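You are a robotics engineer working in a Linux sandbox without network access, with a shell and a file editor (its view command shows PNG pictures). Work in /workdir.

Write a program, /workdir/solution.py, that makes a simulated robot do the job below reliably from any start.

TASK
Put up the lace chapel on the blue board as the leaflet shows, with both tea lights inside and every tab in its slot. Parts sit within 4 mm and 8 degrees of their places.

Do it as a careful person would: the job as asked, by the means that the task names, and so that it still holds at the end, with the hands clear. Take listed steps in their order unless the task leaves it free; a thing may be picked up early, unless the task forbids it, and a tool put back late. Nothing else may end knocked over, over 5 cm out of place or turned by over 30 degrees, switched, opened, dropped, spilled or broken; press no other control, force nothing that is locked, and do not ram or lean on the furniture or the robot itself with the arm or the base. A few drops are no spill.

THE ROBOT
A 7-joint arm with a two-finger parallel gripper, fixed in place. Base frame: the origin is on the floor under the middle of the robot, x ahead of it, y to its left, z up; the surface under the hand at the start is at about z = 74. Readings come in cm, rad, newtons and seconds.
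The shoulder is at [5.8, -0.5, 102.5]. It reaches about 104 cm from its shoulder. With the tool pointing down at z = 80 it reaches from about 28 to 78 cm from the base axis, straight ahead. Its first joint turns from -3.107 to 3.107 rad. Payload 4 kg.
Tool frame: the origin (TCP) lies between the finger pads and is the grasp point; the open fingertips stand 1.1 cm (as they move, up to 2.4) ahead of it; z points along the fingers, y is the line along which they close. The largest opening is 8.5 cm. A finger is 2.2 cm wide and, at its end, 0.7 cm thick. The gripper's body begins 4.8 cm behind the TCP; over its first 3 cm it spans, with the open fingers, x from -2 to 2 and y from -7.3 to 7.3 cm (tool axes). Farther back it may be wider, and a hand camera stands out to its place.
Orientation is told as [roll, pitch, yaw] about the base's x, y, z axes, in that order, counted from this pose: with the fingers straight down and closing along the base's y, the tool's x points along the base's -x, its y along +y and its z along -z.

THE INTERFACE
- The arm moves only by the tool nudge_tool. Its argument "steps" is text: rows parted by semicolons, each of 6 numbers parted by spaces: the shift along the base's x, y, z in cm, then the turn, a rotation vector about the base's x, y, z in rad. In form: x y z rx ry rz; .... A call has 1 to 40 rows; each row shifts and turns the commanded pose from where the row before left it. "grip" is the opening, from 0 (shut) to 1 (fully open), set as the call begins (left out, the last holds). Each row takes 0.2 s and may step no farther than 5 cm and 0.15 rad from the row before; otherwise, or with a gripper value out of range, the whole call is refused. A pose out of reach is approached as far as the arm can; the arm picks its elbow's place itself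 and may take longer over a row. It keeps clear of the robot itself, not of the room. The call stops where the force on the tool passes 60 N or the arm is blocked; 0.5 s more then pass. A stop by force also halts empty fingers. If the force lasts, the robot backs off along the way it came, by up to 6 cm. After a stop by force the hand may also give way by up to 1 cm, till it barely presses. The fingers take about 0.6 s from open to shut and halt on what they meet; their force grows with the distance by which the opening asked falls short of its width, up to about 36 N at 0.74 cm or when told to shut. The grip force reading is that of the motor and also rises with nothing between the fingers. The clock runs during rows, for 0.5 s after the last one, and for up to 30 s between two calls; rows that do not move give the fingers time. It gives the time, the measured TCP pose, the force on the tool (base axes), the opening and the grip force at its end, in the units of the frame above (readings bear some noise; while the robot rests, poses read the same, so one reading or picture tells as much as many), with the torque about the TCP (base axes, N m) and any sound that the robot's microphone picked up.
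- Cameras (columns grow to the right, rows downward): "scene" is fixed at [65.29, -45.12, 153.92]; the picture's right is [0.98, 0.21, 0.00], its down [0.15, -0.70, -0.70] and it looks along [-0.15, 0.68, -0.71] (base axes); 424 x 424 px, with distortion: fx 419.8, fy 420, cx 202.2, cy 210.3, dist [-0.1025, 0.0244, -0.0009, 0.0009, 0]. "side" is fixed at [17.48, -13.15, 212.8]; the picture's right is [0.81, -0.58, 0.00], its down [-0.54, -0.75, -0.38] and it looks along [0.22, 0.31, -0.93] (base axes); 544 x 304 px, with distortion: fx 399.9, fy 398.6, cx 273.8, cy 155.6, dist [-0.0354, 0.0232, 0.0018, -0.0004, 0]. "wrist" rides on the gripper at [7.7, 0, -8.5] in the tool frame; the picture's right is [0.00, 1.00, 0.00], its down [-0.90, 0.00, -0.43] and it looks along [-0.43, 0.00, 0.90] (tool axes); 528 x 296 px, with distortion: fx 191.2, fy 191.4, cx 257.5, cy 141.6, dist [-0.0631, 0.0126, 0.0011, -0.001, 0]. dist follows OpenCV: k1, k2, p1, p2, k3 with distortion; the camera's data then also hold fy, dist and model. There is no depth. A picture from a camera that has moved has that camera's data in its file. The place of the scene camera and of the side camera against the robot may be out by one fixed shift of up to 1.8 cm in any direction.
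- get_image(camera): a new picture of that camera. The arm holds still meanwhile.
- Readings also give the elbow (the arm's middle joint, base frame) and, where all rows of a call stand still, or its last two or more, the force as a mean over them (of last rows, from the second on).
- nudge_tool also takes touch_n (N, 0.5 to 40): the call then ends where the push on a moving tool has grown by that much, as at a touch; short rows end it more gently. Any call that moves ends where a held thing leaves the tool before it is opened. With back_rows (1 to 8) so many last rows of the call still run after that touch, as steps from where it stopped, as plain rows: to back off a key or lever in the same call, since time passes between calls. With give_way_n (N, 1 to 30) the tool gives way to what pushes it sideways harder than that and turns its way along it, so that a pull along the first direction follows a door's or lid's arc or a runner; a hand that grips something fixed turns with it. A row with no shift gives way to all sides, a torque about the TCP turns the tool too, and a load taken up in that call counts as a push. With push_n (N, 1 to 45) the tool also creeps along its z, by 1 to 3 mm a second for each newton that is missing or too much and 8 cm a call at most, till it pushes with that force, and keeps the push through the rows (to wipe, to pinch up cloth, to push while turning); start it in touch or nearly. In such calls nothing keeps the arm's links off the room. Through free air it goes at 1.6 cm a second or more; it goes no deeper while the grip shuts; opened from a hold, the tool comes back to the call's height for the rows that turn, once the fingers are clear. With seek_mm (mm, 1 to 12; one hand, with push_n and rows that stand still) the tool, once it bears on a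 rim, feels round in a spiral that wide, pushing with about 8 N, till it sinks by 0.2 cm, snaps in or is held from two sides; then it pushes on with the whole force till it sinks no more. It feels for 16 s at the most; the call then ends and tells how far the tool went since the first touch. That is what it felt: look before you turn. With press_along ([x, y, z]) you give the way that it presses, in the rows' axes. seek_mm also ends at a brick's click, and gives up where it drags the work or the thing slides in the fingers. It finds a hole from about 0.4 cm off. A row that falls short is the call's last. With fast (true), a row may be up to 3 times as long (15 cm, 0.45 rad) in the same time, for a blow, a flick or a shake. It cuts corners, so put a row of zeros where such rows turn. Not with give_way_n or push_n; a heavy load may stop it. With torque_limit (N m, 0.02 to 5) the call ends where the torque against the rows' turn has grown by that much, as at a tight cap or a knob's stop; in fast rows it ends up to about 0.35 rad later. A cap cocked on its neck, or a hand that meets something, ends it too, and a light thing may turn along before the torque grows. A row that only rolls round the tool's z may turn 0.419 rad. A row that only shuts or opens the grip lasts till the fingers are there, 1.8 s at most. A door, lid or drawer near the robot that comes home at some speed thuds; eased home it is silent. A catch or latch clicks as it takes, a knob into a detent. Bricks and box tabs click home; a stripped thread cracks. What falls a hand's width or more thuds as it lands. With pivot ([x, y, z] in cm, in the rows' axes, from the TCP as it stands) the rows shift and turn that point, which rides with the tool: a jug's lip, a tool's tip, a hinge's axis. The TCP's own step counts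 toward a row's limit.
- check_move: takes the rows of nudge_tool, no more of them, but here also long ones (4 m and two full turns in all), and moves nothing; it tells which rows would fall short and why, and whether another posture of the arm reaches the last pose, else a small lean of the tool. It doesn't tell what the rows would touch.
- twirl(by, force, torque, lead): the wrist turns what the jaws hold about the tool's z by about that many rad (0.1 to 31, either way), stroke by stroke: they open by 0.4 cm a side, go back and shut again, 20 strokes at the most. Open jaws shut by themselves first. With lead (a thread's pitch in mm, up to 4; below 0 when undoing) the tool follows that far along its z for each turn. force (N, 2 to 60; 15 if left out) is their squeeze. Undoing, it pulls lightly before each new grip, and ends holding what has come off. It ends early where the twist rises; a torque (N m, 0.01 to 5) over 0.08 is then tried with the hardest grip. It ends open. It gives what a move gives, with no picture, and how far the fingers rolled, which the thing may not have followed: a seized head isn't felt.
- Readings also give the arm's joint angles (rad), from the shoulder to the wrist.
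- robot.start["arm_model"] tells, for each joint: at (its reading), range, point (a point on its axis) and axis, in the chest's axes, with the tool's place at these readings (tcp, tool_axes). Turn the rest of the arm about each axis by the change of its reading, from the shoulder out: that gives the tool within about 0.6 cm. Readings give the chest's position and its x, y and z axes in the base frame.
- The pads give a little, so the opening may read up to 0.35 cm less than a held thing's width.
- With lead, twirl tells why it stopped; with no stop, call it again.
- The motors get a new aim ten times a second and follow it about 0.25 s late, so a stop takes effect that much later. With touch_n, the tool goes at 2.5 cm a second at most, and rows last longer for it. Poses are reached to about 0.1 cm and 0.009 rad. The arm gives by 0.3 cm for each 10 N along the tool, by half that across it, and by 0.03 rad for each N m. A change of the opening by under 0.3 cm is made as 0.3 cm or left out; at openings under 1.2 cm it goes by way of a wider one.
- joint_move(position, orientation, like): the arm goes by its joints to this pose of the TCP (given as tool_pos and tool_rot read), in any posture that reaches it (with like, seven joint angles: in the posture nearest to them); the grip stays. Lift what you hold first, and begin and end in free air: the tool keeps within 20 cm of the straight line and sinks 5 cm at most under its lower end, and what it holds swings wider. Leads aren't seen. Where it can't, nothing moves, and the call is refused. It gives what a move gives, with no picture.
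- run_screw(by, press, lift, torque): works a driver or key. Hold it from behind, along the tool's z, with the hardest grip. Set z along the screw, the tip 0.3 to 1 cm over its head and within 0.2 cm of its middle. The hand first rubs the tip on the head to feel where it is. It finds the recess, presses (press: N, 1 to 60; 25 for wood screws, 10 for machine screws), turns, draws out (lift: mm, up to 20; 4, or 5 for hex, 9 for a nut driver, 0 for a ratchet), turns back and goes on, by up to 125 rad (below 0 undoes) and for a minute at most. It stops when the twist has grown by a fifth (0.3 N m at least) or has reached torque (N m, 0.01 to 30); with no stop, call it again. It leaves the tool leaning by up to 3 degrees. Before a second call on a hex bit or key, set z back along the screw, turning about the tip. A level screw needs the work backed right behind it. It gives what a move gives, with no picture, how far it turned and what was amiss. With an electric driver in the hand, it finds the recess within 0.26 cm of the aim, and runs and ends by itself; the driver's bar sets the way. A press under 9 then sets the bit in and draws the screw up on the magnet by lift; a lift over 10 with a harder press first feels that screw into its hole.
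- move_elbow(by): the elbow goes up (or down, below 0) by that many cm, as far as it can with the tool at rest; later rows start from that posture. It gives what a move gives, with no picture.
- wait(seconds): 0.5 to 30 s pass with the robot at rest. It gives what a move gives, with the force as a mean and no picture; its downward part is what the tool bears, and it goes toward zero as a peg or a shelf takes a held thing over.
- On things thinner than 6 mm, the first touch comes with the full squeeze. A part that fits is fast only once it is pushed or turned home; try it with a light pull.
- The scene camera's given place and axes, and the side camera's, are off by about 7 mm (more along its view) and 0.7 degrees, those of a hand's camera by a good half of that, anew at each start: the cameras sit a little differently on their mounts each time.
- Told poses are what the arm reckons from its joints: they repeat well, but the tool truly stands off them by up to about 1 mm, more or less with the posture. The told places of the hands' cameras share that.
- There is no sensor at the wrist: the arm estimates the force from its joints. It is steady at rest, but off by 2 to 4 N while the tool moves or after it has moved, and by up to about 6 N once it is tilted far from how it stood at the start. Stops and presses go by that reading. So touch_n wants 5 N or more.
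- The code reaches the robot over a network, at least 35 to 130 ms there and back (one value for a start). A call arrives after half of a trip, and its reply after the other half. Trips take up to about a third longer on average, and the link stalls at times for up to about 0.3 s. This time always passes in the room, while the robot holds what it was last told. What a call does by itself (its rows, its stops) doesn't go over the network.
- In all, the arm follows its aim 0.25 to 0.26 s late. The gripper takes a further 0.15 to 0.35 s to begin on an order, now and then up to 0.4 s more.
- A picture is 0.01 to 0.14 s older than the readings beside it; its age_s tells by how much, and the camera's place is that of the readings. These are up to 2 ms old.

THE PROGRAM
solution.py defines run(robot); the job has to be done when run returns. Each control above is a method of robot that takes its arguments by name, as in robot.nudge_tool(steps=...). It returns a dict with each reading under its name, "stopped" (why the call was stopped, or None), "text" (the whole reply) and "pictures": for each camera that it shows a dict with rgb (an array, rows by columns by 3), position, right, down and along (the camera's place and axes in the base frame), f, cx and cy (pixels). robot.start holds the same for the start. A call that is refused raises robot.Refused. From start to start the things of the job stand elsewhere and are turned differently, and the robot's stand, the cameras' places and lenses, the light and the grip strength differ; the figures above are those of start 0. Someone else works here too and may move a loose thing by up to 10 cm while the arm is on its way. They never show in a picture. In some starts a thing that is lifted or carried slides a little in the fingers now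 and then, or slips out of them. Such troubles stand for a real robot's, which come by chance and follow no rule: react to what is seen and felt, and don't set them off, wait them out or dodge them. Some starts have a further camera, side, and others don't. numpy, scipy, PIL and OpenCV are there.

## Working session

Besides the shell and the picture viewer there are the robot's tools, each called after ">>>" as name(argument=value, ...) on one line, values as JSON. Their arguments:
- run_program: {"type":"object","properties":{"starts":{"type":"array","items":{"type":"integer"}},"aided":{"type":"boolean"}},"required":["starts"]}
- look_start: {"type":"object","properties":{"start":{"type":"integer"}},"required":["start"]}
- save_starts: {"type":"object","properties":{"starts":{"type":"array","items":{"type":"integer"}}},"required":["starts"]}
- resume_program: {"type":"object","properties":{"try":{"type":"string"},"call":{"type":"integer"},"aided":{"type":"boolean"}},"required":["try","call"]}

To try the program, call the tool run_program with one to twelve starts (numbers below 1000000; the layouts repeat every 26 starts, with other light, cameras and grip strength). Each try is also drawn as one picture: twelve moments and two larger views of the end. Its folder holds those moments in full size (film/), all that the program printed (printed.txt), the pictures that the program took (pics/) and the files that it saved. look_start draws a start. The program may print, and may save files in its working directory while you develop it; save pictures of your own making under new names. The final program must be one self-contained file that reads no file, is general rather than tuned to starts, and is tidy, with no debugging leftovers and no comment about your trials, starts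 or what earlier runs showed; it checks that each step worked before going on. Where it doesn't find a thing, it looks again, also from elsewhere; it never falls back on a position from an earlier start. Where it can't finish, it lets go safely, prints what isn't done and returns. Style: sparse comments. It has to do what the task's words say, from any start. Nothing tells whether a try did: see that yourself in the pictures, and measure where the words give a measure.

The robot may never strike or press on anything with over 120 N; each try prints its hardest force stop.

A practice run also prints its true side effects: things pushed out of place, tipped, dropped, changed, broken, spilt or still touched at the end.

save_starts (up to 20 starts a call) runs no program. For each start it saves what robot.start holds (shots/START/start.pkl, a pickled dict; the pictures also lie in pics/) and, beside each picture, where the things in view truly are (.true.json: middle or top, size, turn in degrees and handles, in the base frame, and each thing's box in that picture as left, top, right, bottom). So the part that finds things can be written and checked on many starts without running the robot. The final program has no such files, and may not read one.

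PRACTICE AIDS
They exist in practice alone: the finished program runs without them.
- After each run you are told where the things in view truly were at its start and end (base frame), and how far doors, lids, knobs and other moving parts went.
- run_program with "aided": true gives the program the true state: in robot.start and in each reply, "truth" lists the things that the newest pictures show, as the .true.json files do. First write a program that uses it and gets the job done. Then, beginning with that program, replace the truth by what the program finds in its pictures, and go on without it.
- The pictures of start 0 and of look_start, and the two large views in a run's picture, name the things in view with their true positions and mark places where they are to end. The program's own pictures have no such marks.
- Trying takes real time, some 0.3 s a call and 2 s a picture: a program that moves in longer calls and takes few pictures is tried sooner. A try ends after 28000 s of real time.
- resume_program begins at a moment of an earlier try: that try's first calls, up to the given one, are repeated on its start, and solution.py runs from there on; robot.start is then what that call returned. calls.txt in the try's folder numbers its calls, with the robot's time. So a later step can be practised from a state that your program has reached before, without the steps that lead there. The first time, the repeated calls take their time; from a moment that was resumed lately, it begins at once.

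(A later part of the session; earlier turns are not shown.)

```bash
cd /workdir && sed -n 400,790p src/40_job.py; cat src/85_debug.py src/90_wrap.py
```

```text
            with suppress(self.arm.robot.Refused):
                self.arm.unwind(overview(*station))
                views.append(self.arm.look())
        return views

    def look_at(self, point, count, distance=26):
        views = []
        for station in viewpoints(point, clouds(self.things), count, distance):
            with suppress(Trouble):
                self.go_over(station)
                views.append(self.arm.look())
        return views

    def identify(self, views, known=()):
        """Finds everything in the views; gives the kinds that are missing."""
        self.things = [*known] + [Thing('leaflet', T) for score, T in detect(views, 'leaflet', (45, 0), 90, 4)
                                  if score > 0.38 and unit(T[:2, 3]) @ T[:2, 1] > 0.4]
        missing = []
        for kind, count, least in WANTED[len(known):]:
            found = detect(views, kind, (40, 0), 85, count + 4)
            trace(kind, [(round(score, 2), xyt(T).tolist()) for score, T in found if self.vacant(T[:3, 3])][:count + 1])
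            found = [T for score, T in found if score > least and self.vacant(T[:3, 3]) and norm(T[:2, 3]) < 105]
            missing += [kind] * (len(found) < count)
            self.things += [Thing(kind, refine(views, kind, T).pose) for T in found[:count]]
        self.board = next((thing for thing in self.things if thing.kind == 'board'), None)
        self.things += [Thing(seat.kind, np.eye(4), seat) for rack in self.things if rack is not self.board
                        for seat in rack.seats]
        trace([(t.kind, xyt(t.pose).tolist()) for t in self.things if not t.base])
        return missing

    def inspect(self, rack, views):
        """Settles a rack's place, and which end is which, from close by."""
        near = self.look_at(rack.pose[:3, 3] + 4 * Z, 4, 32)
        for view in near:
            view.hide([carry(thing.pose, hull(thing.kind)) for thing in self.things if thing.kind in ('roof', 'spire')])
        score, T = detect(near or views, rack.kind, rack.pose[:2, 3], 12)[0]
        fit = refine(near or views, rack.kind, T)
        trace('inspect', rack.kind, round(score, 2), xyt(inv(rack.pose) @ T), xyt(fit.pose), np.round(fit[1:], 2))
        rack.local = fit.pose

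    def vacant(self, point, but=None):
        for thing in self.things:
            if thing is not but and not thing.base:
                local, body = carry(inv(thing.pose), point)[:2], cloud(thing.kind)[:, :2]
                if (local > body.min(0) - 1).all() and (local < body.max(0) + 1).all():
                    return False
        return True

    def calibrate(self):
        """Measures the camera's mount against the board; tells whether that worked."""
        views, board, points = [], self.board, clouds(self.things)
        stations = [(0, 24, 0), (0, 11, -2.1), (0, 11, -1), (-7, 16, -0.5), (0, 11, 0), (7, 16, 0.5), (0, 11, 1),
                    (0, 11, 2.1)]
        for x, height, spin in stations:
            spot = carry(board.pose, [x, 0, height])
            T = shift(spot) @ turn((np.arctan2(spot[1], spot[0] - SHOULDER[0]) + PI + spin) * Z) @ DOWN
            T = next((U for U in column(T, TABLE + 36) if clearance(U, 1.3, points)[0] > 2.5), None)
            if T is not None:
                path = swing(self.arm.aim, T, self.arm.angles[4:]) + [T]
                self.arm.follow(path if clearance(path, 1.3, points).min() > 2.5 else self.go_over(T))
                self.arm.lift_elbow()
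                views.append(self.arm.look())
        T = detect(views, 'board', board.pose[:2, 3], 12)[0][1]
        fits = [calibrate(views, U, self.empty_slots(board)) for U in T @ symmetries('board')]
        share, mount, board.local = max(fits, key=lambda fit: fit[0])
        trace('mount', gap(np.eye(4), mount).round(4), xyt(board.pose), 'shares', [round(float(f[0]), 2) for f in fits], len(views))
        if share > 0.55:
            self.arm.mount = mount
        return share > 0.55

    def sight(self, thing, views, focus=None, support=0):
        """Updates a thing's pose from the views, also if it has been moved; tells whether it was seen."""
        kind, slots, old = thing.kind, self.empty_slots(thing), thing.pose
        screens = [carry(other.pose, hull(other.kind)) for other in self.things if other is not thing
                   and other.kind in (HEIGHT if kind in PLATES else ('roof', 'spire'))]
        if self.held:
            body = hull(self.held.kind)
            screens.append(carry(self.arm.pose @ self.hold, np.r_[body, body - 1.5 * Z]))
        for view in views:
            view.hide(screens)
        fit = refine(views, kind, old, slots, focus, (0.35, 0.25), 0.3)
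        trace('sight', kind, 'n %d support %.1f share %.2f' % fit[1:], xyt(fit.pose), 'moved', xyt(inv(old) @ fit.pose))
        if fit.share < 0.65 or fit.count < 10:
            guesses = [old] + [min(T @ symmetries(kind), key=lambda U: norm(gap(old, U)[3:]))
                               for score, T in detect(views, kind, old[:2, 3], 12, 3, old[2, 3])
                               if score > 0.2 and (kind in PLATES or thing.base or self.vacant(T[:3, 3], thing))]
            others = [refine(views, kind, T, slots, focus) for T in guesses]
            trace('   others', [(xyt(f.pose).tolist(), np.round(f[1:], 2).tolist()) for f in others])
            fit = max([fit] + [other for other in others if other.support > 2.5 and other.count > fit.count + 3],
                      key=lambda option: option.count * option.share)
        if fit.share < 0.5 / len(views) ** 0.2 or fit.count < 10 or fit.support < support - 0.01:
            return False
        thing.local = inv(thing.base.pose) @ fit.pose if thing.base else fit.pose
        return True

    def locate(self, thing):
        """Finds a thing from where the hand is, or else from elsewhere."""
        if self.sight(thing, [self.arm.look()]):
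            return
        here, points, views = self.arm.aim, clouds(self.things), []
        stations = [here @ shift(side * 9 * Y) for side in (1, -1)] + viewpoints(thing.pose[:3, 3], points, 5, 38)
        for station in stations:
            if strain(station) < 0 and self.room_along([station], points) > 2.5:
                trace('ELSEWHERE')
                self.go_over(station)
                views = views[-3:] * (not self.held) + [self.arm.look()]
                if self.sight(thing, views, support=2.5):
                    return
        thing.astray = thing.kind not in PLATES
        raise Trouble(f'the {thing.kind} is not to be seen')

    def reach(self, thing, local, above, opening=None):
        """Brings the hand over a pose that rides on a thing, which may be moved meanwhile; gives the way down."""
        for _ in range(4):
            goal = thing.pose @ local
            hover = self.go_over(goal, above, opening)[0]
            self.locate(thing)
            if norm(gap(goal, thing.pose @ local)[:3]) < 1.5:
                if norm(gap(hover, self.arm.aim)[:3]) > 1:
                    hover = self.go_over(thing.pose @ local, above)[0]
                return column(thing.pose @ local, hover[2, 3])[::-1]
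            trace('MOVED', thing.kind, gap(goal, thing.pose @ local).round(2))
            if not self.held:
                break
        raise Trouble(f'the {thing.kind} was moved')

    def pick(self, part, grip):
        arm, root = self.arm, part.root if part.kind in PANELS else part
        down = self.reach(root, inv(root.pose) @ part.pose @ grip.pose, 9, grip.opening)
        hover = HEIGHT[part.kind] - grip.pose[2, 3] + 3.8
        self.descend(down, hover)
        seen = self.sight(root, [arm.look()], (inv(root.pose) @ part.pose)[:3, 3])
        goal = part.pose @ grip.pose
        if norm(gap(goal, down[-1])[:3]) > 1 or root is part and not seen:
            raise Trouble(f'the {root.kind} was moved')
        self.seize(part, grip, column(goal, goal[2, 3] + hover)[::-1])

    def seize(self, part, grip, way):
        """Shuts the fingers on a part at the end of the way, and lifts it."""
        arm = self.arm
        arm.follow(way[:1])
        part.astray = True
        blocked = arm.follow(way[1:], touch=8) and norm(gap(way[-1], arm.pose)[:3]) > 0.3
        scooped = not np.allclose(grip.onset, np.eye(4))
        if not blocked:
            arm.grip(grip.width - 0.35 if part.kind in PANELS and grip.width > THICK else 0)
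        if not blocked and scooped:
            trace('jam', arm.opening, arm.force)
            way = [shift(gap(way[-1] @ inv(grip.pose), part.pose)[:3] + 1.5 * Z) @ way[-1]]
            arm.follow(way, pace=0.6, free=False)
        trace('gripped', arm.opening, gap(way[-1], arm.pose).round(3), arm.force, 'q', arm.angles)
        if not -0.15 - 0.25 * (part.kind not in (*PANELS, 'roof')) < arm.opening - grip.width < 0.15 + 0.08 * grip.width:
            arm.grip(grip.opening)
            arm.follow(way[:1], pace=1.5)
            raise Trouble(f'the fingers did not get the {part.kind}')
        if part.kind in ('roof', 'spire') and not grip.run:
            self.sight(part, [arm.look()])
        slack = gap(np.eye(4), inv(arm.pose) @ part.pose @ grip.pose @ grip.onset) * (not scooped)
        self.hold = moved(np.eye(4), slack * (1 if part.kind == 'spire' else [1, 0, 1, 0, 1, 0])) @ inv(grip.pose)
        self.held, self.grip, arm.load_width = part, grip, grip.width
        self.things.remove(part)
        arm.follow([raised(arm.aim, 2.5)], pace=0.6, free=False)
        hook(self)

    def lower(self, goal, point, free, beyond):
        """Lowers the held part till it bears, with care from `free` over the goal on; gives the height that is left."""
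        arm = self.arm
        if arm.follow([raised(goal, free)], pace=0.3, touch=5):
            arm.follow([raised(arm.aim, 0.4)])
        return arm.press(goal, point, beyond)

    def insert(self, seat, twist):
        """Puts the held panel's tab into a slot, feeling round for it if need be."""
        arm, plate = self.arm, seat.base

        def tool(along=0.0, across=0.0, height=0.0):
            return seat.pose @ shift([along, across, height]) @ twist @ inv(self.hold)

        foot, spots = (self.hold @ inv(twist))[:3, 3], offsets(self.grip)
        aside = 0.35 + abs(np.array(spots)[:, 1]).max()
        self.descend(self.reach(plate, inv(plate.pose) @ tool(0, 0, TAB), 5), 4)
        self.sight(plate, [arm.look()], seat.local[:3, 3])
        arm.follow([tool(0, 0, TAB + 4)])
        left = self.lower(tool(), foot, TAB + 0.45, 0.35)
        trace('TRY', seat.kind, 0, 0, 'left %.2f' % left)
        for i, (along, across) in enumerate(spots):
            if left < 0.7:
                break
            if i % 6 == 0:
                # The deck beside the slot tells how far the panel has slid in the fingers.
                arm.follow([raised(arm.aim, TAB + 0.7)], pace=0.5, free=False)
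                self.sight(plate, [arm.look()], seat.local[:3, 3])
                arm.follow([tool(0, aside, left + TAB + 0.4)])
                slid = arm.press(tool(0, aside, TAB), foot, 1.0)
                trace('SLID %.2f' % slid)
                self.hold = inv(tool(0, 0, slid)) @ seat.pose @ twist
            arm.follow([raised(arm.aim, tool(0, 0, TAB + 0.3)[2, 3] - arm.aim[2, 3])], pace=0.5, free=False)
            arm.follow([tool(along, across, TAB + 0.45)], free=False)
            left = arm.press(tool(along, across), foot)
            trace('TRY', seat.kind, round(along, 2), round(across, 2), 'left %.2f' % left)
        if left >= 0.7:
            raise Trouble(f'the {seat.kind} does not go into its slot')

    def set_down(self, place, twist):
        arm, plate = self.arm, place.base
        if plate:
            self.descend(self.reach(plate, place.local @ twist @ inv(self.hold), 6), 3)
            self.sight(plate, [arm.look()], place.local[:3, 3])
        else:
            self.descend(self.go_over(place.pose @ twist @ inv(self.hold), 6), 3)
        goal = place.pose @ twist @ inv(self.hold)
        arm.follow([raised(goal, 3)])
        left = self.lower(goal, self.hold[:3, 3], *((1.3, 0.2) if self.held.kind in PANELS else (0.7, 1.5)))
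        trace('SET', place.kind, 'left %.2f' % left)

    def let_go(self, pose):
        """Opens the fingers and draws them clear; the part is taken to be at this pose."""
        arm, part, grip = self.arm, self.held, self.grip
        part.base, part.local, self.held, arm.load_width = None, pose, None, 0
        self.things.append(part)
        arm.follow([raised(arm.aim, max(0, arm.pose[2, 3] - arm.aim[2, 3]))], free=False)
        arm.grip(loosened(grip.width, grip.opening))
        clear = arm.aim @ shift(-grip.run * Z)
        arm.follow(column(clear, clear[2, 3] + 6 - grip.run), pace=1.5)

    def put(self, place, twist):
        """Takes the held part to a place; it counts as seated there once that has been felt or seen."""
        part = self.held
        (self.insert if place.kind in PANELS else self.set_down)(place, twist)
        self.let_go(place.pose @ twist)
        if part.kind not in PANELS and not self.grip.run:
            views = [self.arm.look()]
            self.sight(self.board, views, place.local[:3, 3])
            if not self.sight(part, views):
                return
        part.astray = bool(self.grip.run) or not self.settle(part)

    def settle(self, part):
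        """Notes the seat that a part is in, if any; tells whether it stands as the usual grasps expect it."""
        kind, T = part.kind, part.pose
        for seat in free_seats(self.things, [kind]):
            twist, error = seat_error(seat, T)
            if norm(error[:3]) < 2: trace('CHECK', kind, error[:3].round(2), np.degrees(error[3:]).round(1))
            if norm(error[:3]) < 0.3 and norm(error[3:]) < (0.05 if kind in PANELS else 0.09):
                part.base, part.local = seat, twist if kind in PANELS else inv(seat.pose) @ T
                return True
        if kind in PANELS or T[2, 2] < 0.95 or abs(T[2, 3] - TABLE) > 0.3:
            return False
        part.local = flat(*T[:2, 3], np.arctan2(T[1, 0], T[0, 0]), TABLE)
        return True

    def search_for(self, part):
        """Finds a part anew, however it may lie; a faint sighting counts once other views bear it out."""
        kind, views, sightings = part.kind, [], []
        part.base, part.local = None, part.pose
        others = [thing for thing in self.things if thing is not part]
        start = centre = carry(part.pose, middle(kind))
        for distance, stations in zip((26, 31, 23, 28, 34), OVERVIEWS * 3):
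            views = views[-8:] + self.look_at(centre, 8, distance) or self.look_round(stations)
            for thing in others:
                if not thing.base and thing.kind in (*PLATES, 'roof', 'spire') and norm(thing.pose[:3, 3] - centre) < 25:
                    self.sight(thing, views, support=5)
            keep(self, part, views, centre, [part.pose] + sightings)
            score, T = find_fallen(views, self.first_views, kind, others, centre, 18, [part.pose] + sightings)
            trace('FOUND %.2f' % score, repr((kind, T.round(3).tolist())))
            if score > 1.1 or score > 0.7 and any(apart(kind, T, other) < 1 for other in sightings):
                part.local = grounded(kind, T, others)
                if norm((carry(T, middle(kind)) - centre)[:2]) < 8:
                    return
            elif score <= 0.7:
                T, views = find_fallen(self.look_round(stations), self.first_views, kind, others, start, 50)[1], []
            sightings += [T] * bool(views)
            centre = carry(T, middle(kind))
        raise Trouble(f'the {kind} is not to be found')

    def bare_spot(self):
        """The roomiest place on the table that is in easy reach."""
        grid = np.array([(x, y, TABLE) for x in range(0, 90, 2) for y in range(-80, 80, 2)])
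        room = np.minimum(KDTree(clouds(self.things)[:, :2]).query(grid[:, :2])[0], -outside(self.area, grid[:, :2]))
        ease = room.clip(None, 9) - 0.15 * abs(norm((grid - SHOULDER)[:, :2], axis=1) - 50)
        return shift(grid[ease.argmax()])

    def rests(self, kind, things):
        """Where a part can be left, each place with the cost of ending there."""
        rests = [(seat, 0 if seat.base is self.board else 4) for seat in free_seats(self.things, [kind])]
        if kind in PANELS:
            return rests + [(place, np.inf) for place in overhangs(kind, things)]
        spot = self.bare_spot()
        attitudes = [(np.eye(4), 2)] + [(shift(1.8 * Z) @ turn(PI / 2 * Y), np.inf)] * (kind == 'tea light')
        return rests + [(Thing('table', spot @ turn(yaw * Z) @ U), value)
                        for U, value in attitudes for yaw in np.arange(8) * PI / 4]

    def rescue(self, part, shunned, limit):
        """Takes a stray part one move nearer to a seat, unless that costs more than the limit."""
        arm = self.arm
        self.search_for(part)
        part.astray = not self.settle(part)
        if not part.astray:
            return True
        save(self)
        others = [thing for thing in self.things if thing is not part]
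        grip, place, twist = plan_rescue(part, self.rests(part.kind, others), others, shunned)
        cost, *stroke = plan_push(part, others, self.area) if grip.cost > 50 else [np.inf]
        if min(grip.cost, cost + 25) > limit:
            return False
        if cost + 25 < grip.cost:
            trace('PUSH', cost)
            self.descend(self.go_over(stroke[0], 5, 0), 3)
            if not arm.follow(stroke[:1], touch=6) or norm(gap(stroke[0], arm.pose)[:3]) < 0.3:
                arm.follow(stroke[1:], touch=6)
            arm.follow(column(arm.aim, arm.aim[2, 3] + 5), pace=1.5)
            return True
        shunned.append(part.pose @ grip.pose)
        goal = part.pose @ grip.pose @ grip.onset
        way = [goal @ shift(-grip.run * Z), goal]
        self.descend(self.go_over(way[0], 3, grip.opening), 0)
        self.seize(part, grip, way)
        snap(self.arm, 'lifted')
        self.put(place, twist)
        return True

    def give_up_load(self, trouble):
        """Empties the hand after a mishap: a part that is still held goes back to where it was taken."""
        arm, part = self.arm, self.held
        if not isinstance(trouble, Dropped):
            with suppress(Trouble):
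                goal = part.pose @ inv(self.hold)
                self.descend(self.go_over(goal, 6), 4)
                self.lower(goal, self.hold[:3, 3], TAB + 0.45, 0.35)
        T = arm.pose @ self.hold
        self.let_go(raised(T, min(0, TABLE + DECK - carry(T, hull(part.kind))[:, 2].min())))

    def transfer(self, parts, limit):
        """Takes one of the parts from where it stands ready to the board, unless that costs more than the limit."""
        kinds = {part.kind for part in parts}
        seats = [seat for seat in self.board.seats if seat.kind in kinds and not self.occupant(seat)]
        part, grip, seat, twist = plan(parts, seats, [thing for thing in self.things if thing not in parts])
        trace('==', part.kind, xyt(part.pose), 'to', xyt(seat.local), 'grasp', grip.pose[:3, 3].round(1), 'lean %.0f cost %.1f' % (np.degrees(np.arccos(min(1, -grip.pose[2, 2]))), grip.cost))
        if grip.cost > limit:
            return False
        self.pick(part, grip)
        self.put(seat, twist)
        return True

    def complete(self, kinds):
        """Does one step of the leaflet: stray parts first, easy moves before cramped ones."""
        shunned, mishaps = [], 0
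        for _ in range(30):
            strays = [thing for thing in self.things if thing.astray]
            ready = [thing for thing in self.things
                     if thing.kind in kinds and thing.root is not self.board and not thing.astray]
            if not strays and not ready:
                return
            save(self)
            try:
                if not any(any(self.rescue(part, shunned, limit) for part in strays)
                           or ready and self.transfer(ready, limit - 25 if strays else np.inf) for limit in (60, 150)):
                    break
            except Trouble as trouble:
                trace('TROUBLE', trouble, xyt(self.arm.pose), self.arm.pose[2, 3])
                if self.held:
                    self.give_up_load(trouble)
                mishaps += 1
                if mishaps == 10:
                    raise
        raise Trouble(f'the hand cannot get the {(strays + ready)[0].kind} to its place')

    def build(self):
        for kinds in STEPS:
            self.complete(kinds)

    def finish(self):
        with suppress(Trouble):
            self.arm.follow(column(self.arm.aim, TABLE + 34))
        snap(self.arm, 'end')


def run(robot):
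    job = Job(robot)
    try:
        job.survey()
        job.build()
    except Trouble as trouble:
        print('Stopped:', trouble)
    job.finish()


def xyt(T): return np.r_[T[:2, 3], np.degrees(np.arctan2(T[1, 0], T[0, 0]))].round(2)
STATE = dict(n=0, t=0, log=None)
np.set_printoptions(suppress=True, linewidth=200)
def trace(*a):
    if STATE['log']: print('%4d %6.1f' % (STATE['n'], STATE['t']), *a, file=STATE['log'], flush=True)
    elif STATE.get('echo'): print(*a)
def snap(arm, tag):
    arm.robot.get_image(camera='scene' if tag == 'scene' else 'wrist'); trace('snap', tag)
def hook(job): pass
def keep(job, part, views, centre, hints):
    import pickle, os
    if not STATE['log']: return
    save(job)
    STATE['saved'][STATE['n']]['case'] = dict(part=job.things.index(part), centre=centre, hints=hints, views=[v.lens['n'] for v in views])
    STATE.setdefault('cases', {})[STATE['n']] = STATE['saved'][STATE['n']]
    pickle.dump(STATE['cases'], open('cases.pkl', 'wb'))
    for v in views:
        name = 'view%d.pkl' % v.lens['n']
        if not os.path.exists(name) and len(STATE['cases']) < 25:
            pickle.dump({**v.lens, 'rgb': cv2.imencode('.webp', np.asarray(v.lens['rgb'], np.uint8), [cv2.IMWRITE_WEBP_QUALITY, 101])[1]}, open(name, 'wb'))
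def save(job):
    import pickle
    if not STATE['log']: return
    th = job.things
    rec = [(t.kind, t.local.tolist(), t.base and (th.index(t.root), t.root.seats.index(t.base))) for t in th]
    STATE.setdefault('saved', {})[STATE['n']] = dict(things=rec, mount=job.arm.mount.tolist(), aim=job.arm.aim.tolist(), area=job.area.tolist(), astray=[t.astray for t in th])
    pickle.dump(STATE['saved'], open('states.pkl', 'wb'))
def restore(job, d):
    job.things = th = [Thing(k, np.array(l)) for k, l, b in d['things']]
    for t, (k, l, b) in zip(th, d['things']):
        if b: t.base = th[b[0]].seats[b[1]]
        if k == 'board': job.board = t
    job.mark_area()
    for t, a in zip(th, d.get('astray', [])): t.astray = a
    job.arm.mount, job.arm.aim = np.array(d['mount']), np.array(d['aim'])
class Spy:
    def __init__(s, r): s.r = r; s.start = r.start; s.Refused = r.Refused; s.calls = []
    def __getattr__(s, name):
        def f(**k):
            out = getattr(s.r, name)(**k); STATE['n'] += 1; STATE['t'] = out.get('time_s', STATE['t'])
            STATE['opening'] = out.get('grip_width', STATE.get('opening'))
            for p in (out.get('pictures') or {}).values(): p['n'], p['opening'] = STATE['n'], STATE['opening']
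            s.calls.append((STATE['n'], name, k, {a: b for a, b in out.items() if a != 'pictures'}))
            odd = {a: b for a, b in out.items() if 'sound' in a or 'reach' in a or (a == 'stopped' and b)}
            if odd: trace('!!', odd)
            return out
        return f
_run = run
def run(robot):
    import pickle
    STATE['log'] = open('log.txt', 'w'); spy = Spy(robot)
    try: _run(spy)
    finally: pickle.dump(spy.calls, open('calls.pkl', 'wb'))
```

```bash
cd /workdir && cat src/10_model.py
```

```text
"""Puts up the lace chapel in the leaflet's order, guided by the wrist camera and by touch. Lengths are in cm."""
from collections import Counter, namedtuple
from contextlib import suppress
from functools import lru_cache
from itertools import groupby, product
from operator import itemgetter

import cv2
import numpy as np
from numpy.linalg import inv, norm
from scipy import ndimage
from scipy.linalg import eigvalsh
from scipy.optimize import least_squares, linprog
from scipy.sparse.csgraph import dijkstra
from scipy.spatial import ConvexHull, KDTree
from scipy.spatial.transform import Rotation

PI = np.pi
X, Y, Z = np.eye(3)
TABLE = 74.0
DECK = 1.8  # height of the board and the racks
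TAB = 1.2
THICK = 0.25
PLAY = 0.035  # of a tab in its slot, to each side

# Right half of each panel's outline as (x, z), from the foot of the tab upward.
PANELS = {
    'fence': [(2.15, 0), (2.15, TAB), (2.9, TAB), (2.9, 4.25)],
    'tall wall': [(1.7, 0), (1.7, TAB), (2.5, TAB), (2.5, 13)],
    'long wall': [(4.3, 0), (4.3, TAB), (5.2, TAB), (5.2, 6.6)],
    'gable': [(2.5, 0), (2.5, TAB), (3.3, TAB), (3.3, 7.2), (0.05, 10.45)],
    'fir': [(1, 0), (1, TAB), (2.3, TAB), (1.27, 4.05), (1.87, 4.05), (0.85, 6.9), (1.35, 6.9), (0.3, 9.2)],
}
HEIGHT = {**{kind: half[-1][1] for kind, half in PANELS.items()}, 'tea light': 3, 'roof': 6.55, 'spire': 9.9}
# Where a panel can be pinched across its edges: the width there, and how far along the panel that is.
PINCHES = {'fence': [(4.3, 0.2), (5.8, 2.6), (5.8, 3.4)], 'fir': [(2, 0.2), (4.6, TAB)],
           'tall wall': [(3.4, 0.2)] + [(5, z) for z in (2.5, 4.5, 6.5, 8.2, 10, 11.8)],
           'long wall': [(6.6, x) for x in (0, 1.6, 3.2)], 'gable': [(5, 0.2)] + [(6.6, z) for z in (2.8, 4.7, 6.2)]}
PLATES = {'board': (16, 8.5), 'narrow rack': (14.8, 4), 'wide rack': (12.9, 6)}
# What each plate takes where: kind, x, y, quarter turns.
SEATS = {
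    'board': [('tea light', -6.8, 2.8, 0), ('tea light', 3.9, 2.8, 0),
              ('long wall', 3.9, 6.4, 0), ('long wall', 3.9, -0.8, 2), ('gable', -1.6, 2.8, 1), ('gable', 9.4, 2.8, 3),
              ('tall wall', -6.8, 5.6, 0), ('tall wall', -9.6, 2.8, 1), ('tall wall', -6.8, 0, 2),
              ('tall wall', -4, 2.8, 3), ('spire', -6.8, 2.8, 0), ('roof', 3.9, 2.8, 0),
              *[('fence', x, -6.2, 2) for x in (-12, -5.6, 5.6, 12)],
              ('fir', -13.4, 4.5, 0), ('fir', 13.4, 5.5, 0), ('fir', 13.4, -0.5, 2)],
    'narrow rack': [(kind, 3.8 * (i - 3.5), 0, 1) for i, kind in enumerate(['fence'] * 4 + ['tall wall'] * 4)],
    'wide rack': [(kind, 3.8 * (i - 3), 0, 1) for i, kind in enumerate(['fir'] * 3 + ['long wall'] * 2 + ['gable'] * 2)],
}
SEAT_HEIGHT = {'tea light': DECK, 'roof': 6.45, 'spire': 11.8}
STEPS = [('tea light',), ('long wall', 'gable'), ('tall wall',), ('spire', 'roof'), ('fence',), ('fir',)]


class Trouble(Exception):
    pass


class Dropped(Trouble):
    pass


def shift(v):
    T = np.eye(4)
    T[:3, 3] = v
    return T


def turn(v):
    T = np.eye(4)
    T[:3, :3] = Rotation.from_rotvec(v).as_matrix()
    return T


def flat(x, y, yaw, z=0.0):
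    return shift([x, y, z]) @ turn(yaw * Z)


def carry(T, points):
    return np.asarray(points, float) @ T[:3, :3].T + T[:3, 3]


def unit(v):
    return v / (norm(v, axis=-1, keepdims=True) + 1e-12)


def wrap(angle):
    return (angle + PI) % (2 * PI) - PI


def gap(A, B):
    """Shift and rotation vector, in the base's axes, that lead from pose A to pose B."""
    return np.r_[B[:3, 3] - A[:3, 3], Rotation.from_matrix(B[:3, :3] @ A[:3, :3].T).as_rotvec()]


def moved(T, step):
    T = T.copy()
    T[:3, :3] = Rotation.from_rotvec(step[3:]).as_matrix() @ T[:3, :3]
    T[:3, 3] += step[:3]
    return T


def raised(T, by):
    return shift(by * Z) @ T


def dotted(corners, spacing, closed=True, trim=0.0):
    """Points along a chain of straight edges, and the direction of the edge at each."""
    corners = np.asarray(corners, float)
    points, tangents = [], []
    for a, b in zip(corners, np.roll(corners, -1, 0) if closed else corners[1:]):
        length = norm(b - a) - 2 * trim
        if length > 0:
            count = int(np.ceil(length / spacing)) + 1
            points += [a + unit(b - a) * (trim + s) for s in np.linspace(0, length, count)]
            tangents += [unit(b - a)] * count
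    return np.reshape(points, (-1, 3)), np.reshape(tangents, (-1, 3))


def rectangle(x, y, z):
    return np.array([(x, -y, z), (x, y, z), (-x, y, z), (-x, -y, z)], float)


def circle(radius, z, count=16):
    a = np.arange(count) * 2 * PI / count
    return np.c_[radius * np.cos(a), radius * np.sin(a), np.full(count, z)]


def outline(kind):
    half = PANELS[kind]
    return np.array([(x, 0, z) for x, z in half] + [(-x, 0, z) for x, z in half[::-1]], float)


def on_leaflet(points):
    """From the plane of the sheet, about its middle, to the frame of its stand; it leans back toward +y."""
    return carry(shift([0, 7.2, 15.5]) @ turn(np.radians(61) * X), points)


@lru_cache(None)
def pieces(kind):
    """The convex pieces of a thing."""
    if kind in PANELS:
        return [np.r_[rectangle(x0, THICK / 2, z0), rectangle(x1, THICK / 2, z1)]
                for (x0, z0), (x1, z1) in zip(PANELS[kind], PANELS[kind][1:]) if z1 > z0]
    if kind in PLATES:
        return [np.r_[rectangle(*PLATES[kind], 0), rectangle(*PLATES[kind], DECK)]]
    if kind == 'leaflet':
        return [hull(kind)]
    if kind == 'tea light':
        return [np.r_[circle(1.8, 0), circle(1.8, 1.8)]]
    if kind == 'spire':
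        return [np.r_[rectangle(3.68, 3.68, 0.15), rectangle(0.4, 0.4, 6.8)]]
    slopes = [np.array([(6.4, 0, 4.9), (6.4, y, 0.15), (-6.4, y, 0.15), (-6.4, 0, 4.9)]) for y in (-4.79, 4.79)]
    return slopes + [np.array([(5, 0, 4.9), (5, 0, 6.55), (-5, 0, 6.55), (-5, 0, 4.9)])]


@lru_cache(None)
def cloud(kind):
    """Points on a thing's surface, to keep the hand away from."""
    if kind in PANELS:
        rim = dotted(outline(kind), 0.4)[0]
        return np.concatenate([rim, rim[::2] * [0.66, 1, 1], rim[::2] * [0.33, 1, 1], rim[::2] * [0, 1, 1]])
    if kind in PLATES:
        x, y = PLATES[kind]
        loops = [rectangle(x - d, y - d, DECK) for d in np.arange(0, y, 1.5)] + [rectangle(x, y, 0.6)]
        return np.concatenate([dotted(loop, 1)[0] for loop in loops])
    if kind == 'leaflet':
        loops = [rectangle(20.5, 12.5 * s, 28.5 * (1 - s)) + (14.4 - 3.3 * s) * Y for s in np.linspace(0.01, 1, 20)]
        return np.concatenate([dotted(loop, 1.5)[0] for loop in loops])
    if kind == 'tea light':
        return np.r_[circle(1.8, 0), circle(1.8, 1.8), [3 * Z]]
    if kind == 'roof':
        loops = [rectangle(6.4, 4.9 - z, z) for z in np.arange(0.1, 4.9, 0.6)] + [pieces(kind)[2]]
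    else:
        loops = [rectangle(*[max(3.7 - z / 2.1, 0.7)] * 2, z) for z in np.linspace(0, 9.9, 12)]
    return np.concatenate([dotted(loop, 0.6)[0] for loop in loops])


@lru_cache(None)
def middle(kind):
    """About where a part balances."""
    if kind not in PANELS:
        return cloud(kind).mean(0)
    moments = cv2.moments(outline(kind)[:, ::2].astype(np.float32))
    return moments['m01'] / moments['m00'] * Z


@lru_cache(None)
def hull(kind):
    points = np.concatenate([cloud(kind) + side * THICK / 2 * Y for side in (1, -1)])
    return points[ConvexHull(points).vertices]


class Thing:
    """A part, a plate or a seat; its pose is told against a base, on which it rides, or else against the room."""

    def __init__(self, kind, local, base=None):
        self.kind, self.local, self.base = kind, local, base
        self.astray = False  # touched, and not yet known to stand properly
        self.seats = [Thing(k, flat(x, y, quarters * PI / 2, SEAT_HEIGHT.get(k, DECK - TAB)), self)
                      for k, x, y, quarters in SEATS.get(kind, [])]

    @property
    def pose(self):
        return self.base.pose @ self.local if self.base else self.local

    @property
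    def bodies(self):
        return [carry(self.pose, piece) for piece in pieces(self.kind)]

    @property
    def root(self):
        return self.base.root if self.base else self


def outside(body, points):
    """How far points lie outside a convex body; below 0 within it."""
    planes = ConvexHull(body, qhull_options='QJ').equations
    return (points @ planes[:, :-1].T + planes[:, -1]).max(-1)


def clouds(things):
    return np.concatenate([np.zeros((0, 3))] + [carry(thing.pose, cloud(thing.kind)) for thing in things])


# ---------------------------------------------------------------- the hand and the arm

SHOULDER = np.array([6.0, 0.0, 102.48])
UPPER_ARM, FOREARM, WRIST = 42.08, 31.43, 30.95
DOWN = turn(PI * Y)
CAMERA = np.array([7.63, -0.1, -8.42])
LENS = shift(CAMERA) @ turn(-0.445 * Y) @ turn(PI / 2 * Z)


def tip_length(opening):
    return np.sqrt(5.75 ** 2 - (opening / 2 - 0.56) ** 2) - 3.33


def solid(*levels):
    """Corners of a convex body, from (z, least x, most x, least y, most y) at each of its levels."""
    return np.array([(x, y, z) for z, x0, x1, y0, y1 in levels for x in (x0, x1) for y in (y0, y1)], float)


def finger_solids(opening):
    h, tip = opening / 2, tip_length(opening)
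    swing = np.arccos((h - 0.56) / 5.75) - 0.991
    y, z = 3.06 + 3.17 * np.cos(swing), 3.17 * np.sin(swing) - 8.37
    return [solid((tip, -1.1, 1.1, h, h + 0.7), (tip - 1, -1.1, 1.1, h, h + 0.7)),
            solid((tip - 0.6, -1.1, 1.1, h, h + 1.25), (tip - 4.2, -1.1, 1.1, h, h + 1.45)),
            solid((tip - 4, -1.35, 1.35, h, h + 1.5), (tip - 6.2, -1.95, 1.95, 0.7 * h, 0.7 * h + 1.8),
                  (-8.7, -1.95, 1.95, 0, 2)),
            solid((tip - 4.4, -0.7, 0.7, h, h + 2.8), (z + 0.3, -0.7, 0.7, 0, y + 0.75),
                  (z - 0.8, -0.7, 0.7, 0, y + 0.75))]


def hand_solids(opening):
    """The hand's convex pieces in the tool's frame, with the finger on the +y side only."""
    return finger_solids(opening) + [
        np.r_[circle(3.9, -10.7), circle(4.3, -36)],
        solid((-4.9, -1.5, 1.5, -2.2, 2.2), (-8.8, -2.6, 2.6, -4.4, 4.4), (-10.7, -3, 3, -3.9, 3.9)),
        solid((-8.4, -6.5, 0, -2.8, 2.8), (-12.5, -6.5, 0, -2.8, 2.8)),
        solid((-8.5, 7, 10, -2.2, 2.2), (-13, 3, 10.4, -2.2, 2.2)),
        solid((-14.4, 0, 8.5, -5, 5), (-17.7, 0, 8.5, -5, 5))]


@lru_cache(None)
def hand_field(opening):
    """Distance to the hand on a grid in the tool's frame, for y >= 0."""
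    origin, cell = np.array([-10, 0, -36]), 0.2
    free = np.ones((126, 60, 216), bool)
    for body in hand_solids(opening):
        low = np.maximum(0, (body.min(0) - origin) // cell).astype(int)
        high = ((body.max(0) - origin) // cell + 2).astype(int)
        index = np.mgrid[tuple(map(slice, low, high))].reshape(3, -1).T
        free[tuple(index[outside(body, origin + cell * index) < cell / 2].T)] = False
    field = ndimage.distance_transform_edt(free, cell) - ndimage.distance_transform_edt(~free, cell)
    return np.minimum(field, 4).astype(np.float32), origin, cell


def clearance(poses, opening, points):
    """The hand's distance, up to 4, from the nearest of the points at each pose."""
    field, origin, cell = hand_field(opening)
    poses = np.reshape(poses, (-1, 4, 4)).astype(np.float32)
    local = (points.astype(np.float32) - poses[:, None, :3, 3]) @ poses[:, :3, :3]
    local[..., 1] = abs(local[..., 1])
    index = np.rint((local - origin) / cell).astype(np.int32)
    inside = ((index >= 0) & (index < field.shape)).all(-1)
    distances = np.full(inside.shape, 4, np.float32)
    distances[inside] = field[tuple(index[inside].T)]
    return distances.min(1, initial=4)


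def headroom(poses, opening, plates):
    """How far the hand stays off the table and the plates at each pose; only the fingertips may graze them."""
    points = np.concatenate(hand_solids(opening))
    points = np.r_[points, finger_solids(opening)[0] * [0, 1, 1], finger_solids(opening)[0] - 2 * Z]
    points = np.r_[points, points * [1, -1, 1]]
    places = points @ np.swapaxes(poses[:, :3, :3], 1, 2) + poses[:, None, :3, 3]
    room = places[..., 2] - TABLE
    for plate in plates:
        x, y = PLATES[plate.kind]
        room = np.minimum(room, (abs(carry(inv(plate.pose), places)) - [x + 0.3, y + 0.3, DECK]).max(-1))
    return (room + 0.15 - np.clip(0.15 * (tip_length(opening) - points[:, 2]), 0, 1.2)).min(1, initial=4)


def joints(T):
    """Joint angles with the elbow up, and the distance from shoulder to wrist, for one pose or many."""
    wrist = T[..., :3, 3] - WRIST * T[..., :3, 2] - SHOULDER
    span = np.clip(norm(wrist, axis=-1), 12, UPPER_ARM + FOREARM - 0.01)
    base = np.arctan2(wrist[..., 1], wrist[..., 0])
    elbow = PI - np.arccos((UPPER_ARM ** 2 + FOREARM ** 2 - span ** 2) / (2 * UPPER_ARM * FOREARM))
    lift = (np.arctan2(norm(wrist[..., :2], axis=-1), wrist[..., 2])
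            - np.arccos((UPPER_ARM ** 2 + span ** 2 - FOREARM ** 2) / (2 * UPPER_ARM * span)))
    R = Rotation.from_euler('ZY', np.stack([base, lift + elbow], -1)).inv().as_matrix() @ T[..., :3, :3]
    bend = np.where(abs(np.arctan2(R[..., 1, 2], R[..., 0, 2])) < 1.9, 1, -1)
    hand = (np.arctan2(-bend * R[..., 1, 2], bend * R[..., 0, 2]), bend * np.arccos(np.clip(R[..., 2, 2], -1, 1)),
            np.arctan2(bend * R[..., 2, 1], bend * R[..., 2, 0]))
    return np.array([base, lift, elbow, *hand]), norm(wrist, axis=-1)


def tool_at(q):
    return (shift(SHOULDER) @ turn(q[0] * Z) @ turn(q[1] * Y) @ shift(UPPER_ARM * Z) @ turn(q[2] * Y)
            @ shift(FOREARM * Z) @ turn(-q[3] * Z) @ turn(q[4] * Y) @ turn((PI - q[5]) * Z) @ shift(WRIST * Z))


def strain(T):
    """Above 0 where a pose lies at the edge of what the arm can take."""
    q, span = joints(T)
    return np.max([span - 72.3, 25.5 - span, 20 * (abs(q[4]) - 1.95), np.minimum(span - 66, 10 * (abs(q[5]) - 2.85))], 0)


def awkwardness(T):
    """A mild cost for a wrist that is far turned, straight or bent backward."""
    q = joints(T)[0]
    return 0.15 * q[5] ** 2 + np.clip(10 * (0.3 - q[4]), 0, 2)


def column(T, top):
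    """Poses from T up to a height, drawn back along the fingers' plane where they would be out of reach."""
    inward = unit((SHOULDER - T[:3, 3] + WRIST * T[:3, 2]) * [1, 1, 0])
    back = unit(np.cross(T[:3, 1], Z))
    back = back * np.sign(back @ inward) if abs(back @ inward) > 0.45 else inward
    path = [T]
    for z in np.linspace(T[2, 3], top, max(0, int(np.ceil((top - T[2, 3]) / 2))) + 1)[1:]:
        options = np.array([shift(back * d + (z - path[-1][2, 3]) * Z) @ path[-1] for d in np.arange(0, 5, 0.25)])
        path.append(options[np.maximum(strain(options), 0).argmin()])
    return path


def swing(A, B, wrist):
    """Poses between two others, evenly spaced in the joints; `wrist` holds the last three joints' readings at the first."""
    start, end = joints(A)[0], joints(B)[0]
    start[3:] = wrist + min(wrap(start[3:] - wrist), wrap(start[3:] * [1, -1, 1] + [PI, 0, PI] - wrist), key=norm)
    count = int(max(norm(gap(A, B)[:3]) / 3, abs(end - start).max() / 0.11)) + 2
    return [tool_at(q) for q in np.linspace(start, end, count)[1:-1]]
```

```bash
cd /workdir && cat src/20_vision.py
```

```text
# ---------------------------------------------------------------- seeing

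def ramp(value, low, high):
    return np.clip((value - low) / (high - low), 0, 1)


def balanced(rgb):
    """The picture, scaled so that the commonest grey reads 1."""
    pixels = cv2.blur(rgb, (5, 5))[::3, ::3].reshape(-1, 3)
    pixels = pixels[pixels.mean(1) >= min(55, pixels.mean())]
    tints, tint, level = pixels / (pixels.mean(1, keepdims=True) + 1e-3), np.ones(3), pixels.mean() + 1
    for radius in (0.14, 0.1, 0.07, 0.05):
        near = norm(tints - tint, axis=1) < radius
        if near.sum() > 200:
            tint, level = np.median(tints[near], 0), np.median(pixels[near].mean(1))
    return (rgb / tint / level).astype(np.float32)


class View:
    def __init__(self, picture, opening, mount):
        self.lens = picture
        self.told = shift(picture['position'])
        axes = np.array([picture['right'], picture['down'], picture['along']], float).T
        self.told[:3, :3] = Rotation.from_matrix(axes).as_matrix()
        self.pose = self.told @ mount
        r, g, b = np.moveaxis(balanced(np.asarray(picture['rgb'], np.float32)), -1, 0)
        total = r + g + b + 0.1
        light, warm, rosy = total / 3, (r - b) / total, (r - g) / total
        yellow = ramp(warm, 0.07, 0.11) * ramp(rosy, 0.01, 0.03) * ramp(rosy, 0.2, 0.15)
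        plain = ramp(abs(rosy), 0.05, 0.035) * ramp(warm, -0.06, -0.04)
        self.layers = {
            'r': r, 'g': g, 'b': b, 'light': light,
            'blue': ramp(warm, -0.05, -0.09), 'red': ramp(rosy - 2 * abs(g - b) / total, 0.04, 0.25),
            'green': ramp(rosy, -0.06, -0.12) * ramp((g - b) / total, 0.04, 0.1),
            'yellow': yellow, 'gold': yellow * ramp(warm, 0.21, 0.27),
            'pale': plain * ramp(warm, 0.13, 0.1) * ramp(light, 1.15, 1.55),
            'grey': plain * ramp(warm, 0.06, 0.03) * ramp(light, 1.45, 1.2) * ramp(light, 0.35, 0.5)}
        self.layers['red'] = cv2.morphologyEx(self.layers['red'], cv2.MORPH_CLOSE, np.ones((5, 5), np.uint8))
        tool = self.told @ inv(LENS)
        fingers = [carry(tool, body * [1, side, 1]) for body in finger_solids(opening) for side in (1, -1)]
        self.hidden = self.fingers = cv2.dilate(self.draw(fingers), np.ones((9, 9), np.uint8)) > 0
        self.decks = self.draw([])

    def hide(self, bodies):
        self.hidden = self.fingers | (cv2.dilate(self.draw(bodies), np.ones((3, 3), np.uint8)) > 0)

    def sunk(self, points):
        """Which of the points lie behind one of the decks that have been marked in this view."""
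        return (points[..., 2] < TABLE + DECK - 0.1) & (self.read(self.decks, points) > 0.5)

    def project(self, points):
        local = (points - self.pose[:3, 3]) @ self.pose[:3, :3]
        x, y = np.moveaxis(np.clip(local[..., :2] / np.maximum(local[..., 2:], 1e-3), -3, 3), -1, 0)
        lens = self.lens
        k1, k2, p1, p2, k3 = lens.get('dist', [0] * 5)
        rr = np.minimum(x * x + y * y, 4)
        gain = 1 + rr * (k1 + rr * (k2 + rr * k3))
        return np.stack([(x * gain + 2 * p1 * x * y + p2 * (rr + 2 * x * x)) * lens['f'] + lens['cx'],
                         (y * gain + p1 * (rr + 2 * y * y) + 2 * p2 * x * y) * lens.get('fy', lens['f']) + lens['cy']], -1)

    def draw(self, bodies):
        mask = np.zeros(self.layers['light'].shape, np.uint8)
        for body in bodies:
            cv2.fillConvexPoly(mask, cv2.convexHull(np.rint(self.project(body) * 8).astype(np.int32)), 1, shift=3)
        return mask

    def read(self, layer, points):
        """A layer's values where these points show; nan outside the picture and behind the fingers."""
        uv = self.project(points)
        image = np.where(self.hidden, np.nan, self.layers[layer]) if isinstance(layer, str) else layer.astype(float)
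        return ndimage.map_coordinates(image, [uv[..., 1], uv[..., 0]], order=1, cval=np.nan)


@lru_cache(None)
def template(kind):
    """Groups of (layer, weight, points) that tell how a thing looks."""
    if kind in PLATES:
        x, y = PLATES[kind]
        colour = 'blue' if kind == 'board' else 'yellow'
        ring = [dotted(rectangle(x + d, y + d, DECK), 2.5)[0] for d in (-0.6, -2.5, 1.2)]
        groups = [(colour, 0.7, ring[0]), (colour, 0.3, ring[1]), (colour, -0.7, ring[2])]
        for name, layer, z in (('fence', 'gold', 3.2), ('fir', 'green', 4.5)):
            spots = [(sx, d, z) for k, sx, _, _ in SEATS[kind] if k == name and kind != 'board' for d in (-0.7, 0.7)]
            if spots:
                groups += [(layer, 0.3, np.array(spots)), (layer, -0.3, np.array(spots) * [-1, 1, 1])]
        return groups
    if kind == 'leaflet':
        def frame(x, y):
            return on_leaflet(np.array([(a * x, b * y, 0) for a, b in product(np.linspace(-1, 1, 9), repeat=2)
                                        if max(abs(a), abs(b)) == 1]))
        return [('pale', 1, frame(19.8, 14.2)), ('pale', -0.7, frame(22, 16.4))]
    if kind == 'tea light':
        return [('pale', 0.7, circle(1.25, 1.8, 8)), ('pale', -0.7, circle(2.9, 1.8, 12)),
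                ('grey', 0.3, circle(3.2, 1.8, 12))]
    if kind == 'roof':
        inner = np.r_[dotted(rectangle(5.9, 4.3, 0.6), 3)[0], dotted(rectangle(5.9, 0.9, 4), 4)[0]]
        outer = np.r_[dotted(rectangle(7.3, 5.6, 0.6), 3)[0], rectangle(7.3, 3, 4)]
    else:
        inner = np.r_[dotted(rectangle(2.9, 2.9, 0.6), 2)[0], rectangle(1.2, 1.2, 4)]
        outer = np.r_[dotted(rectangle(4.2, 4.2, 0.6), 2)[0], dotted(rectangle(3.3, 3.3, 4), 3.3)[0]]
    return [('red', 1, inner), ('red', -0.8, outer)]


def search(views, groups, centre, span, cell, yaws, z=TABLE):
    """Matches a template all over a square; gives the best score, its yaw and the place of every cell."""
    pad = int(max(norm(points[:, :2], axis=1).max() for _, _, points in groups) / cell) + 2
    n = int(span / cell)
    grid = np.stack(np.meshgrid(*[np.arange(-n - pad, n + pad + 1) * cell] * 2, [0.0], indexing='ij'), -1)[:, :, 0]
    grid = grid + [centre[0], centre[1], z]

    @lru_cache(None)
    def plane(layer, height):
        values = np.array([view.read(layer, grid + height * Z) for view in views])
        mean = (np.nansum(values, 0) + 0.003) / (np.isfinite(values).sum(0) + 0.01)
        return mean.astype(np.float32)

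    scores = np.zeros((len(yaws), 2 * n + 1, 2 * n + 1), np.float32)
    for score, yaw in zip(scores, yaws):
        for layer, weight, points in groups:
            cells = np.rint(carry(turn(yaw * Z), points)[:, :2] / cell).astype(int) + pad
            score += weight / len(points) * sum(plane(layer, round(height, 1))[i:i + 2 * n + 1, j:j + 2 * n + 1]
                                                for (i, j), height in zip(cells, points[:, 2]))
    return scores.max(0), np.asarray(yaws)[scores.argmax(0)], grid[pad:-pad, pad:-pad]


def detect(views, kind, centre, span, count=1, z=TABLE):
    """The best few (score, pose) of a kind of thing in a square."""
    period = {'tea light': 0.01, 'spire': PI / 2, 'roof': PI, 'board': PI}.get(kind, 2 * PI)
    cell = 0.5 if kind in ('tea light', 'spire') else 1
    scores, yaws, grid = search(views, template(kind), centre, span, cell, np.arange(0, period, 0.07), z)
    found = []
    for _ in range(count):
        best = np.unravel_index(scores.argmax(), scores.shape)
        scores[norm(grid - grid[best], axis=-1) < (30 if kind == 'leaflet' else 3)] = -1
        fine, yaw, place = search(views, template(kind), grid[best], 1.5, cell / 3,
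                                  yaws[best] + np.linspace(-0.06, 0.06, 7), z)
        best = np.unravel_index(fine.argmax(), fine.shape)
        found.append((float(fine[best]), flat(*place[best][:2], yaw[best], z)))
    return sorted(found, key=lambda item: -item[0])


class Marks:
    """Points of a thing's edges, and the rays along which one view saw them."""

    def __init__(self, view, points, tangents, seen, visible, good, weight=1.0):
        good = good & visible
        self.view, self.points, self.tangents, self.expected = view, points[good], tangents[good], tangents[visible]
        self.rays = unit(carry(inv(view.pose), seen[good]))
        self.weights = np.full(good.sum(), weight)

    def misfit(self, T, camera=None):
        camera = inv(T) @ (self.view.pose if camera is None else camera)
        normals = unit(np.cross(self.rays @ camera[:3, :3].T, self.tangents))
        return ((self.points - camera[:3, 3]) * normals).sum(1)


def profiles(view, layer, points, tangents, across, offsets, length=0.3):
    grid = (points[:, None, None] + across[:, None, None] * offsets[:, None, None]
            + tangents[:, None, None] * np.linspace(-length, length, 5)[:, None])
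    return view.read(layer, grid).mean(-1)


def edge_marks(view, T, points, tangents, across, reach, layer, gate, weight=1.0):
    """Finds where a layer falls most steeply on the way out across each edge point."""
    spots, along, across = carry(T, points), tangents @ T[:3, :3].T, across @ T[:3, :3].T
    offsets = np.arange(-reach - 0.3, reach + 0.31, 0.04)
    values = profiles(view, layer, spots, along, across, offsets, 0.2)
    whole = np.isfinite(values).all(1)
    values = np.nan_to_num(values)
    fall = -ndimage.gaussian_filter1d(values, 1.5, order=1, mode='nearest')
    rows, k = np.arange(len(points)), fall[:, 7:-7].argmax(1) + 7
    before, peak, after = fall[rows, k - 1], fall[rows, k], fall[rows, k + 1]
    offset = offsets[k] + 0.02 * np.clip((after - before) / (2 * peak - before - after + 1e-9), -1, 1)
    seen = spots + across * offset[:, None]
    good = ((peak >= np.maximum(before, after)) & (values[rows, k + 6] < 0.85 * values[rows, k - 6])
            & (view.read(view.layers[gate], seen - 0.35 * across) > 0.5))
    return Marks(view, points, tangents, seen, whole, good, weight)


def slot_marks(view, T, seats, reach, layer='b', gate='blue'):
    """Finds the middle lines of a plate's empty slots."""
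    lines = [dotted(carry(seat.local, [(side * PANELS[seat.kind][0][0], 0, TAB) for side in (-1, 1)]), 0.6, False, 0.5)
             for seat in seats]
    points, tangents = map(np.concatenate, zip(*lines))
    spots, along = carry(T, points), tangents @ T[:3, :3].T
    across = np.cross(along, Z)
    offsets = np.linspace(-reach - 0.3, reach + 0.3, 45)
    values = profiles(view, layer, spots, along, across, offsets)
    dark = np.nan_to_num(1 - values / (np.linspace(values[:, :3].mean(1), values[:, -3:].mean(1), 45).T + 1e-6))
    depth = dark.max(1)
    weights = np.clip(dark - 0.3 * depth[:, None], 1e-9, None)
    seen = spots + across * (weights @ offsets / weights.sum(1))[:, None]
    sides = profiles(view, gate, spots, along, across, offsets[[0, -1]])
    return Marks(view, points, tangents, seen, np.isfinite(values).all(1), (depth > 0.25) & (sides > 0.5).all(1))


def slot_end_marks(view, T, seats, reach, layer, gate):
    points = np.array([carry(seat.local, (side * (PANELS[seat.kind][0][0] + PLAY), 0, TAB))
                       for seat in seats for side in (-1, 1)])
    inward = np.array([-side * seat.local[:3, 0] for seat in seats for side in (-1, 1)])
    return edge_marks(view, T, points, np.cross(Z, inward), inward, reach, layer, gate)


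def silhouette(view, T, kind):
    """Points of a part's silhouette, with the direction along it and the way out at each."""
    bodies = pieces(kind)
    hulls = [body[cv2.convexHull(view.project(carry(T, body)).astype(np.float32), returnPoints=False)[:, 0]]
             for body in bodies]
    points, tangents = map(np.concatenate, zip(*[dotted(corners, 0.6, trim=0.3) for corners in hulls]))
    across = unit(np.cross(tangents, points - (inv(T) @ view.pose)[:3, 3]))
    rim = view.read(view.draw([carry(T, body) for body in bodies]), carry(T, points + 0.3 * across)) < 0.5
    return points[rim], tangents[rim], across[rim]


def find_marks(view, kind, T, reach, slots=()):
    if kind in ('roof', 'spire'):
        return [edge_marks(view, T, *silhouette(view, T, kind), reach, 'red', 'red')]
    if kind in PANELS or kind == 'tea light' and T[2, 2] < 0.98:
        return [rim_marks(view, T, kind, reach)]
    if kind == 'tea light':
        outward = circle(1, 0, 32)
        return [edge_marks(view, T, circle(1.8, 1.8, 32), np.cross(Z, outward), outward, reach, 'r', 'light')]
    points, tangents = dotted(rectangle(*PLATES[kind], DECK), 0.7, trim=0.6)
    colours = ('b', 'blue') if kind == 'board' else ('r', 'yellow')
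    marks = [edge_marks(view, T, points, tangents, np.cross(tangents, Z), reach, *colours, 0.3)]
    return marks + [find(view, T, slots, min(reach, 0.6), *colours) for find in (slot_marks, slot_end_marks) if slots]


def spread(tangents):
    return tangents[:, :2].T @ tangents[:, :2]


Fit = namedtuple('Fit', 'pose count support share')
LEVEL, ANY = (0, 1, 5), range(6)  # the ways in which a pose may change


def refine(views, kind, T, slots=(), focus=None, reaches=(0.9, 0.5, 0.25), prior=0.01, free=LEVEL):
    """Fits a thing's pose to its edges. Tells how many edge points agree, how many of them
    in the least sure direction, and what share that is of those in sight."""
    free = np.eye(6)[[i for i in free if (kind, i) != ('tea light', 5)]]
    x, stiffness = np.zeros(len(free)), prior * np.diag(free @ np.repeat([1, 150 if kind in PLATES else 5], 3))

    def pose(x):
        return T @ moved(np.eye(4), x @ free)

    def misfit(x):
        U = pose(x)
        return np.concatenate([m.misfit(U) for m in marks])

    for reach in reaches:
        marks = [m for view in views for m in find_marks(view, kind, pose(x), reach, slots)]
        weights = np.concatenate([m.weights if focus is None else m.weights / (1 + norm(m.points - focus, axis=1) / 6)
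                                  for m in marks])
        for scale in np.geomspace(reach, reach / 4, 5):
            error = misfit(x)
            trust = weights / np.sqrt(1 + (error / scale) ** 4)
            slope = np.array([(misfit(x + 1e-4 * e) - error) / 1e-4 * trust for e in np.eye(len(x))])
            x -= np.linalg.solve(slope @ slope.T + stiffness, slope @ (error * trust) + stiffness @ x)
    agree = np.concatenate([m.tangents for m in marks])[abs(misfit(x)) < 0.6 * reach]
    expected = spread(np.concatenate([m.expected for m in marks]))
    share = eigvalsh(spread(agree) + np.eye(2), expected + np.eye(2))[0]
    return Fit(pose(x), len(agree), eigvalsh(spread(agree))[0], share)


def calibrate(views, T, slots):
    """Fits the camera's error on its mount, and the board's pose, to views of the board's slots.
    Also tells what share of the slots' points agree with the result."""
    x = np.zeros(9)

    def mount(x):
        return shift(x[3:6]) @ turn(x[6:])

    for reaches in ((1.5, 0.9, 0.5, 0.25), (0.5, 0.25), (0.25,)):
        marks = []
        for view in views:
            view.pose = view.told @ mount(x)
            seen = refine([view], 'board', T @ flat(*x[:3]), slots, reaches=reaches, free=(0, 1, 2, 5)).pose
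            marks += find_marks(view, 'board', seen, 0.25, slots)[1:]
        fit = least_squares(lambda x: np.concatenate([m.misfit(T @ flat(*x[:3]), m.view.told @ mount(x)) for m in marks]
                                                     + [x[3:6] / 20, x[6:] * 2]), x, loss='soft_l1', f_scale=0.03)
        x = fit.x
    return (abs(fit.fun) < 0.05).sum() / (50 + sum(len(m.expected) for m in marks)), mount(x), T @ flat(*x[:3])
```

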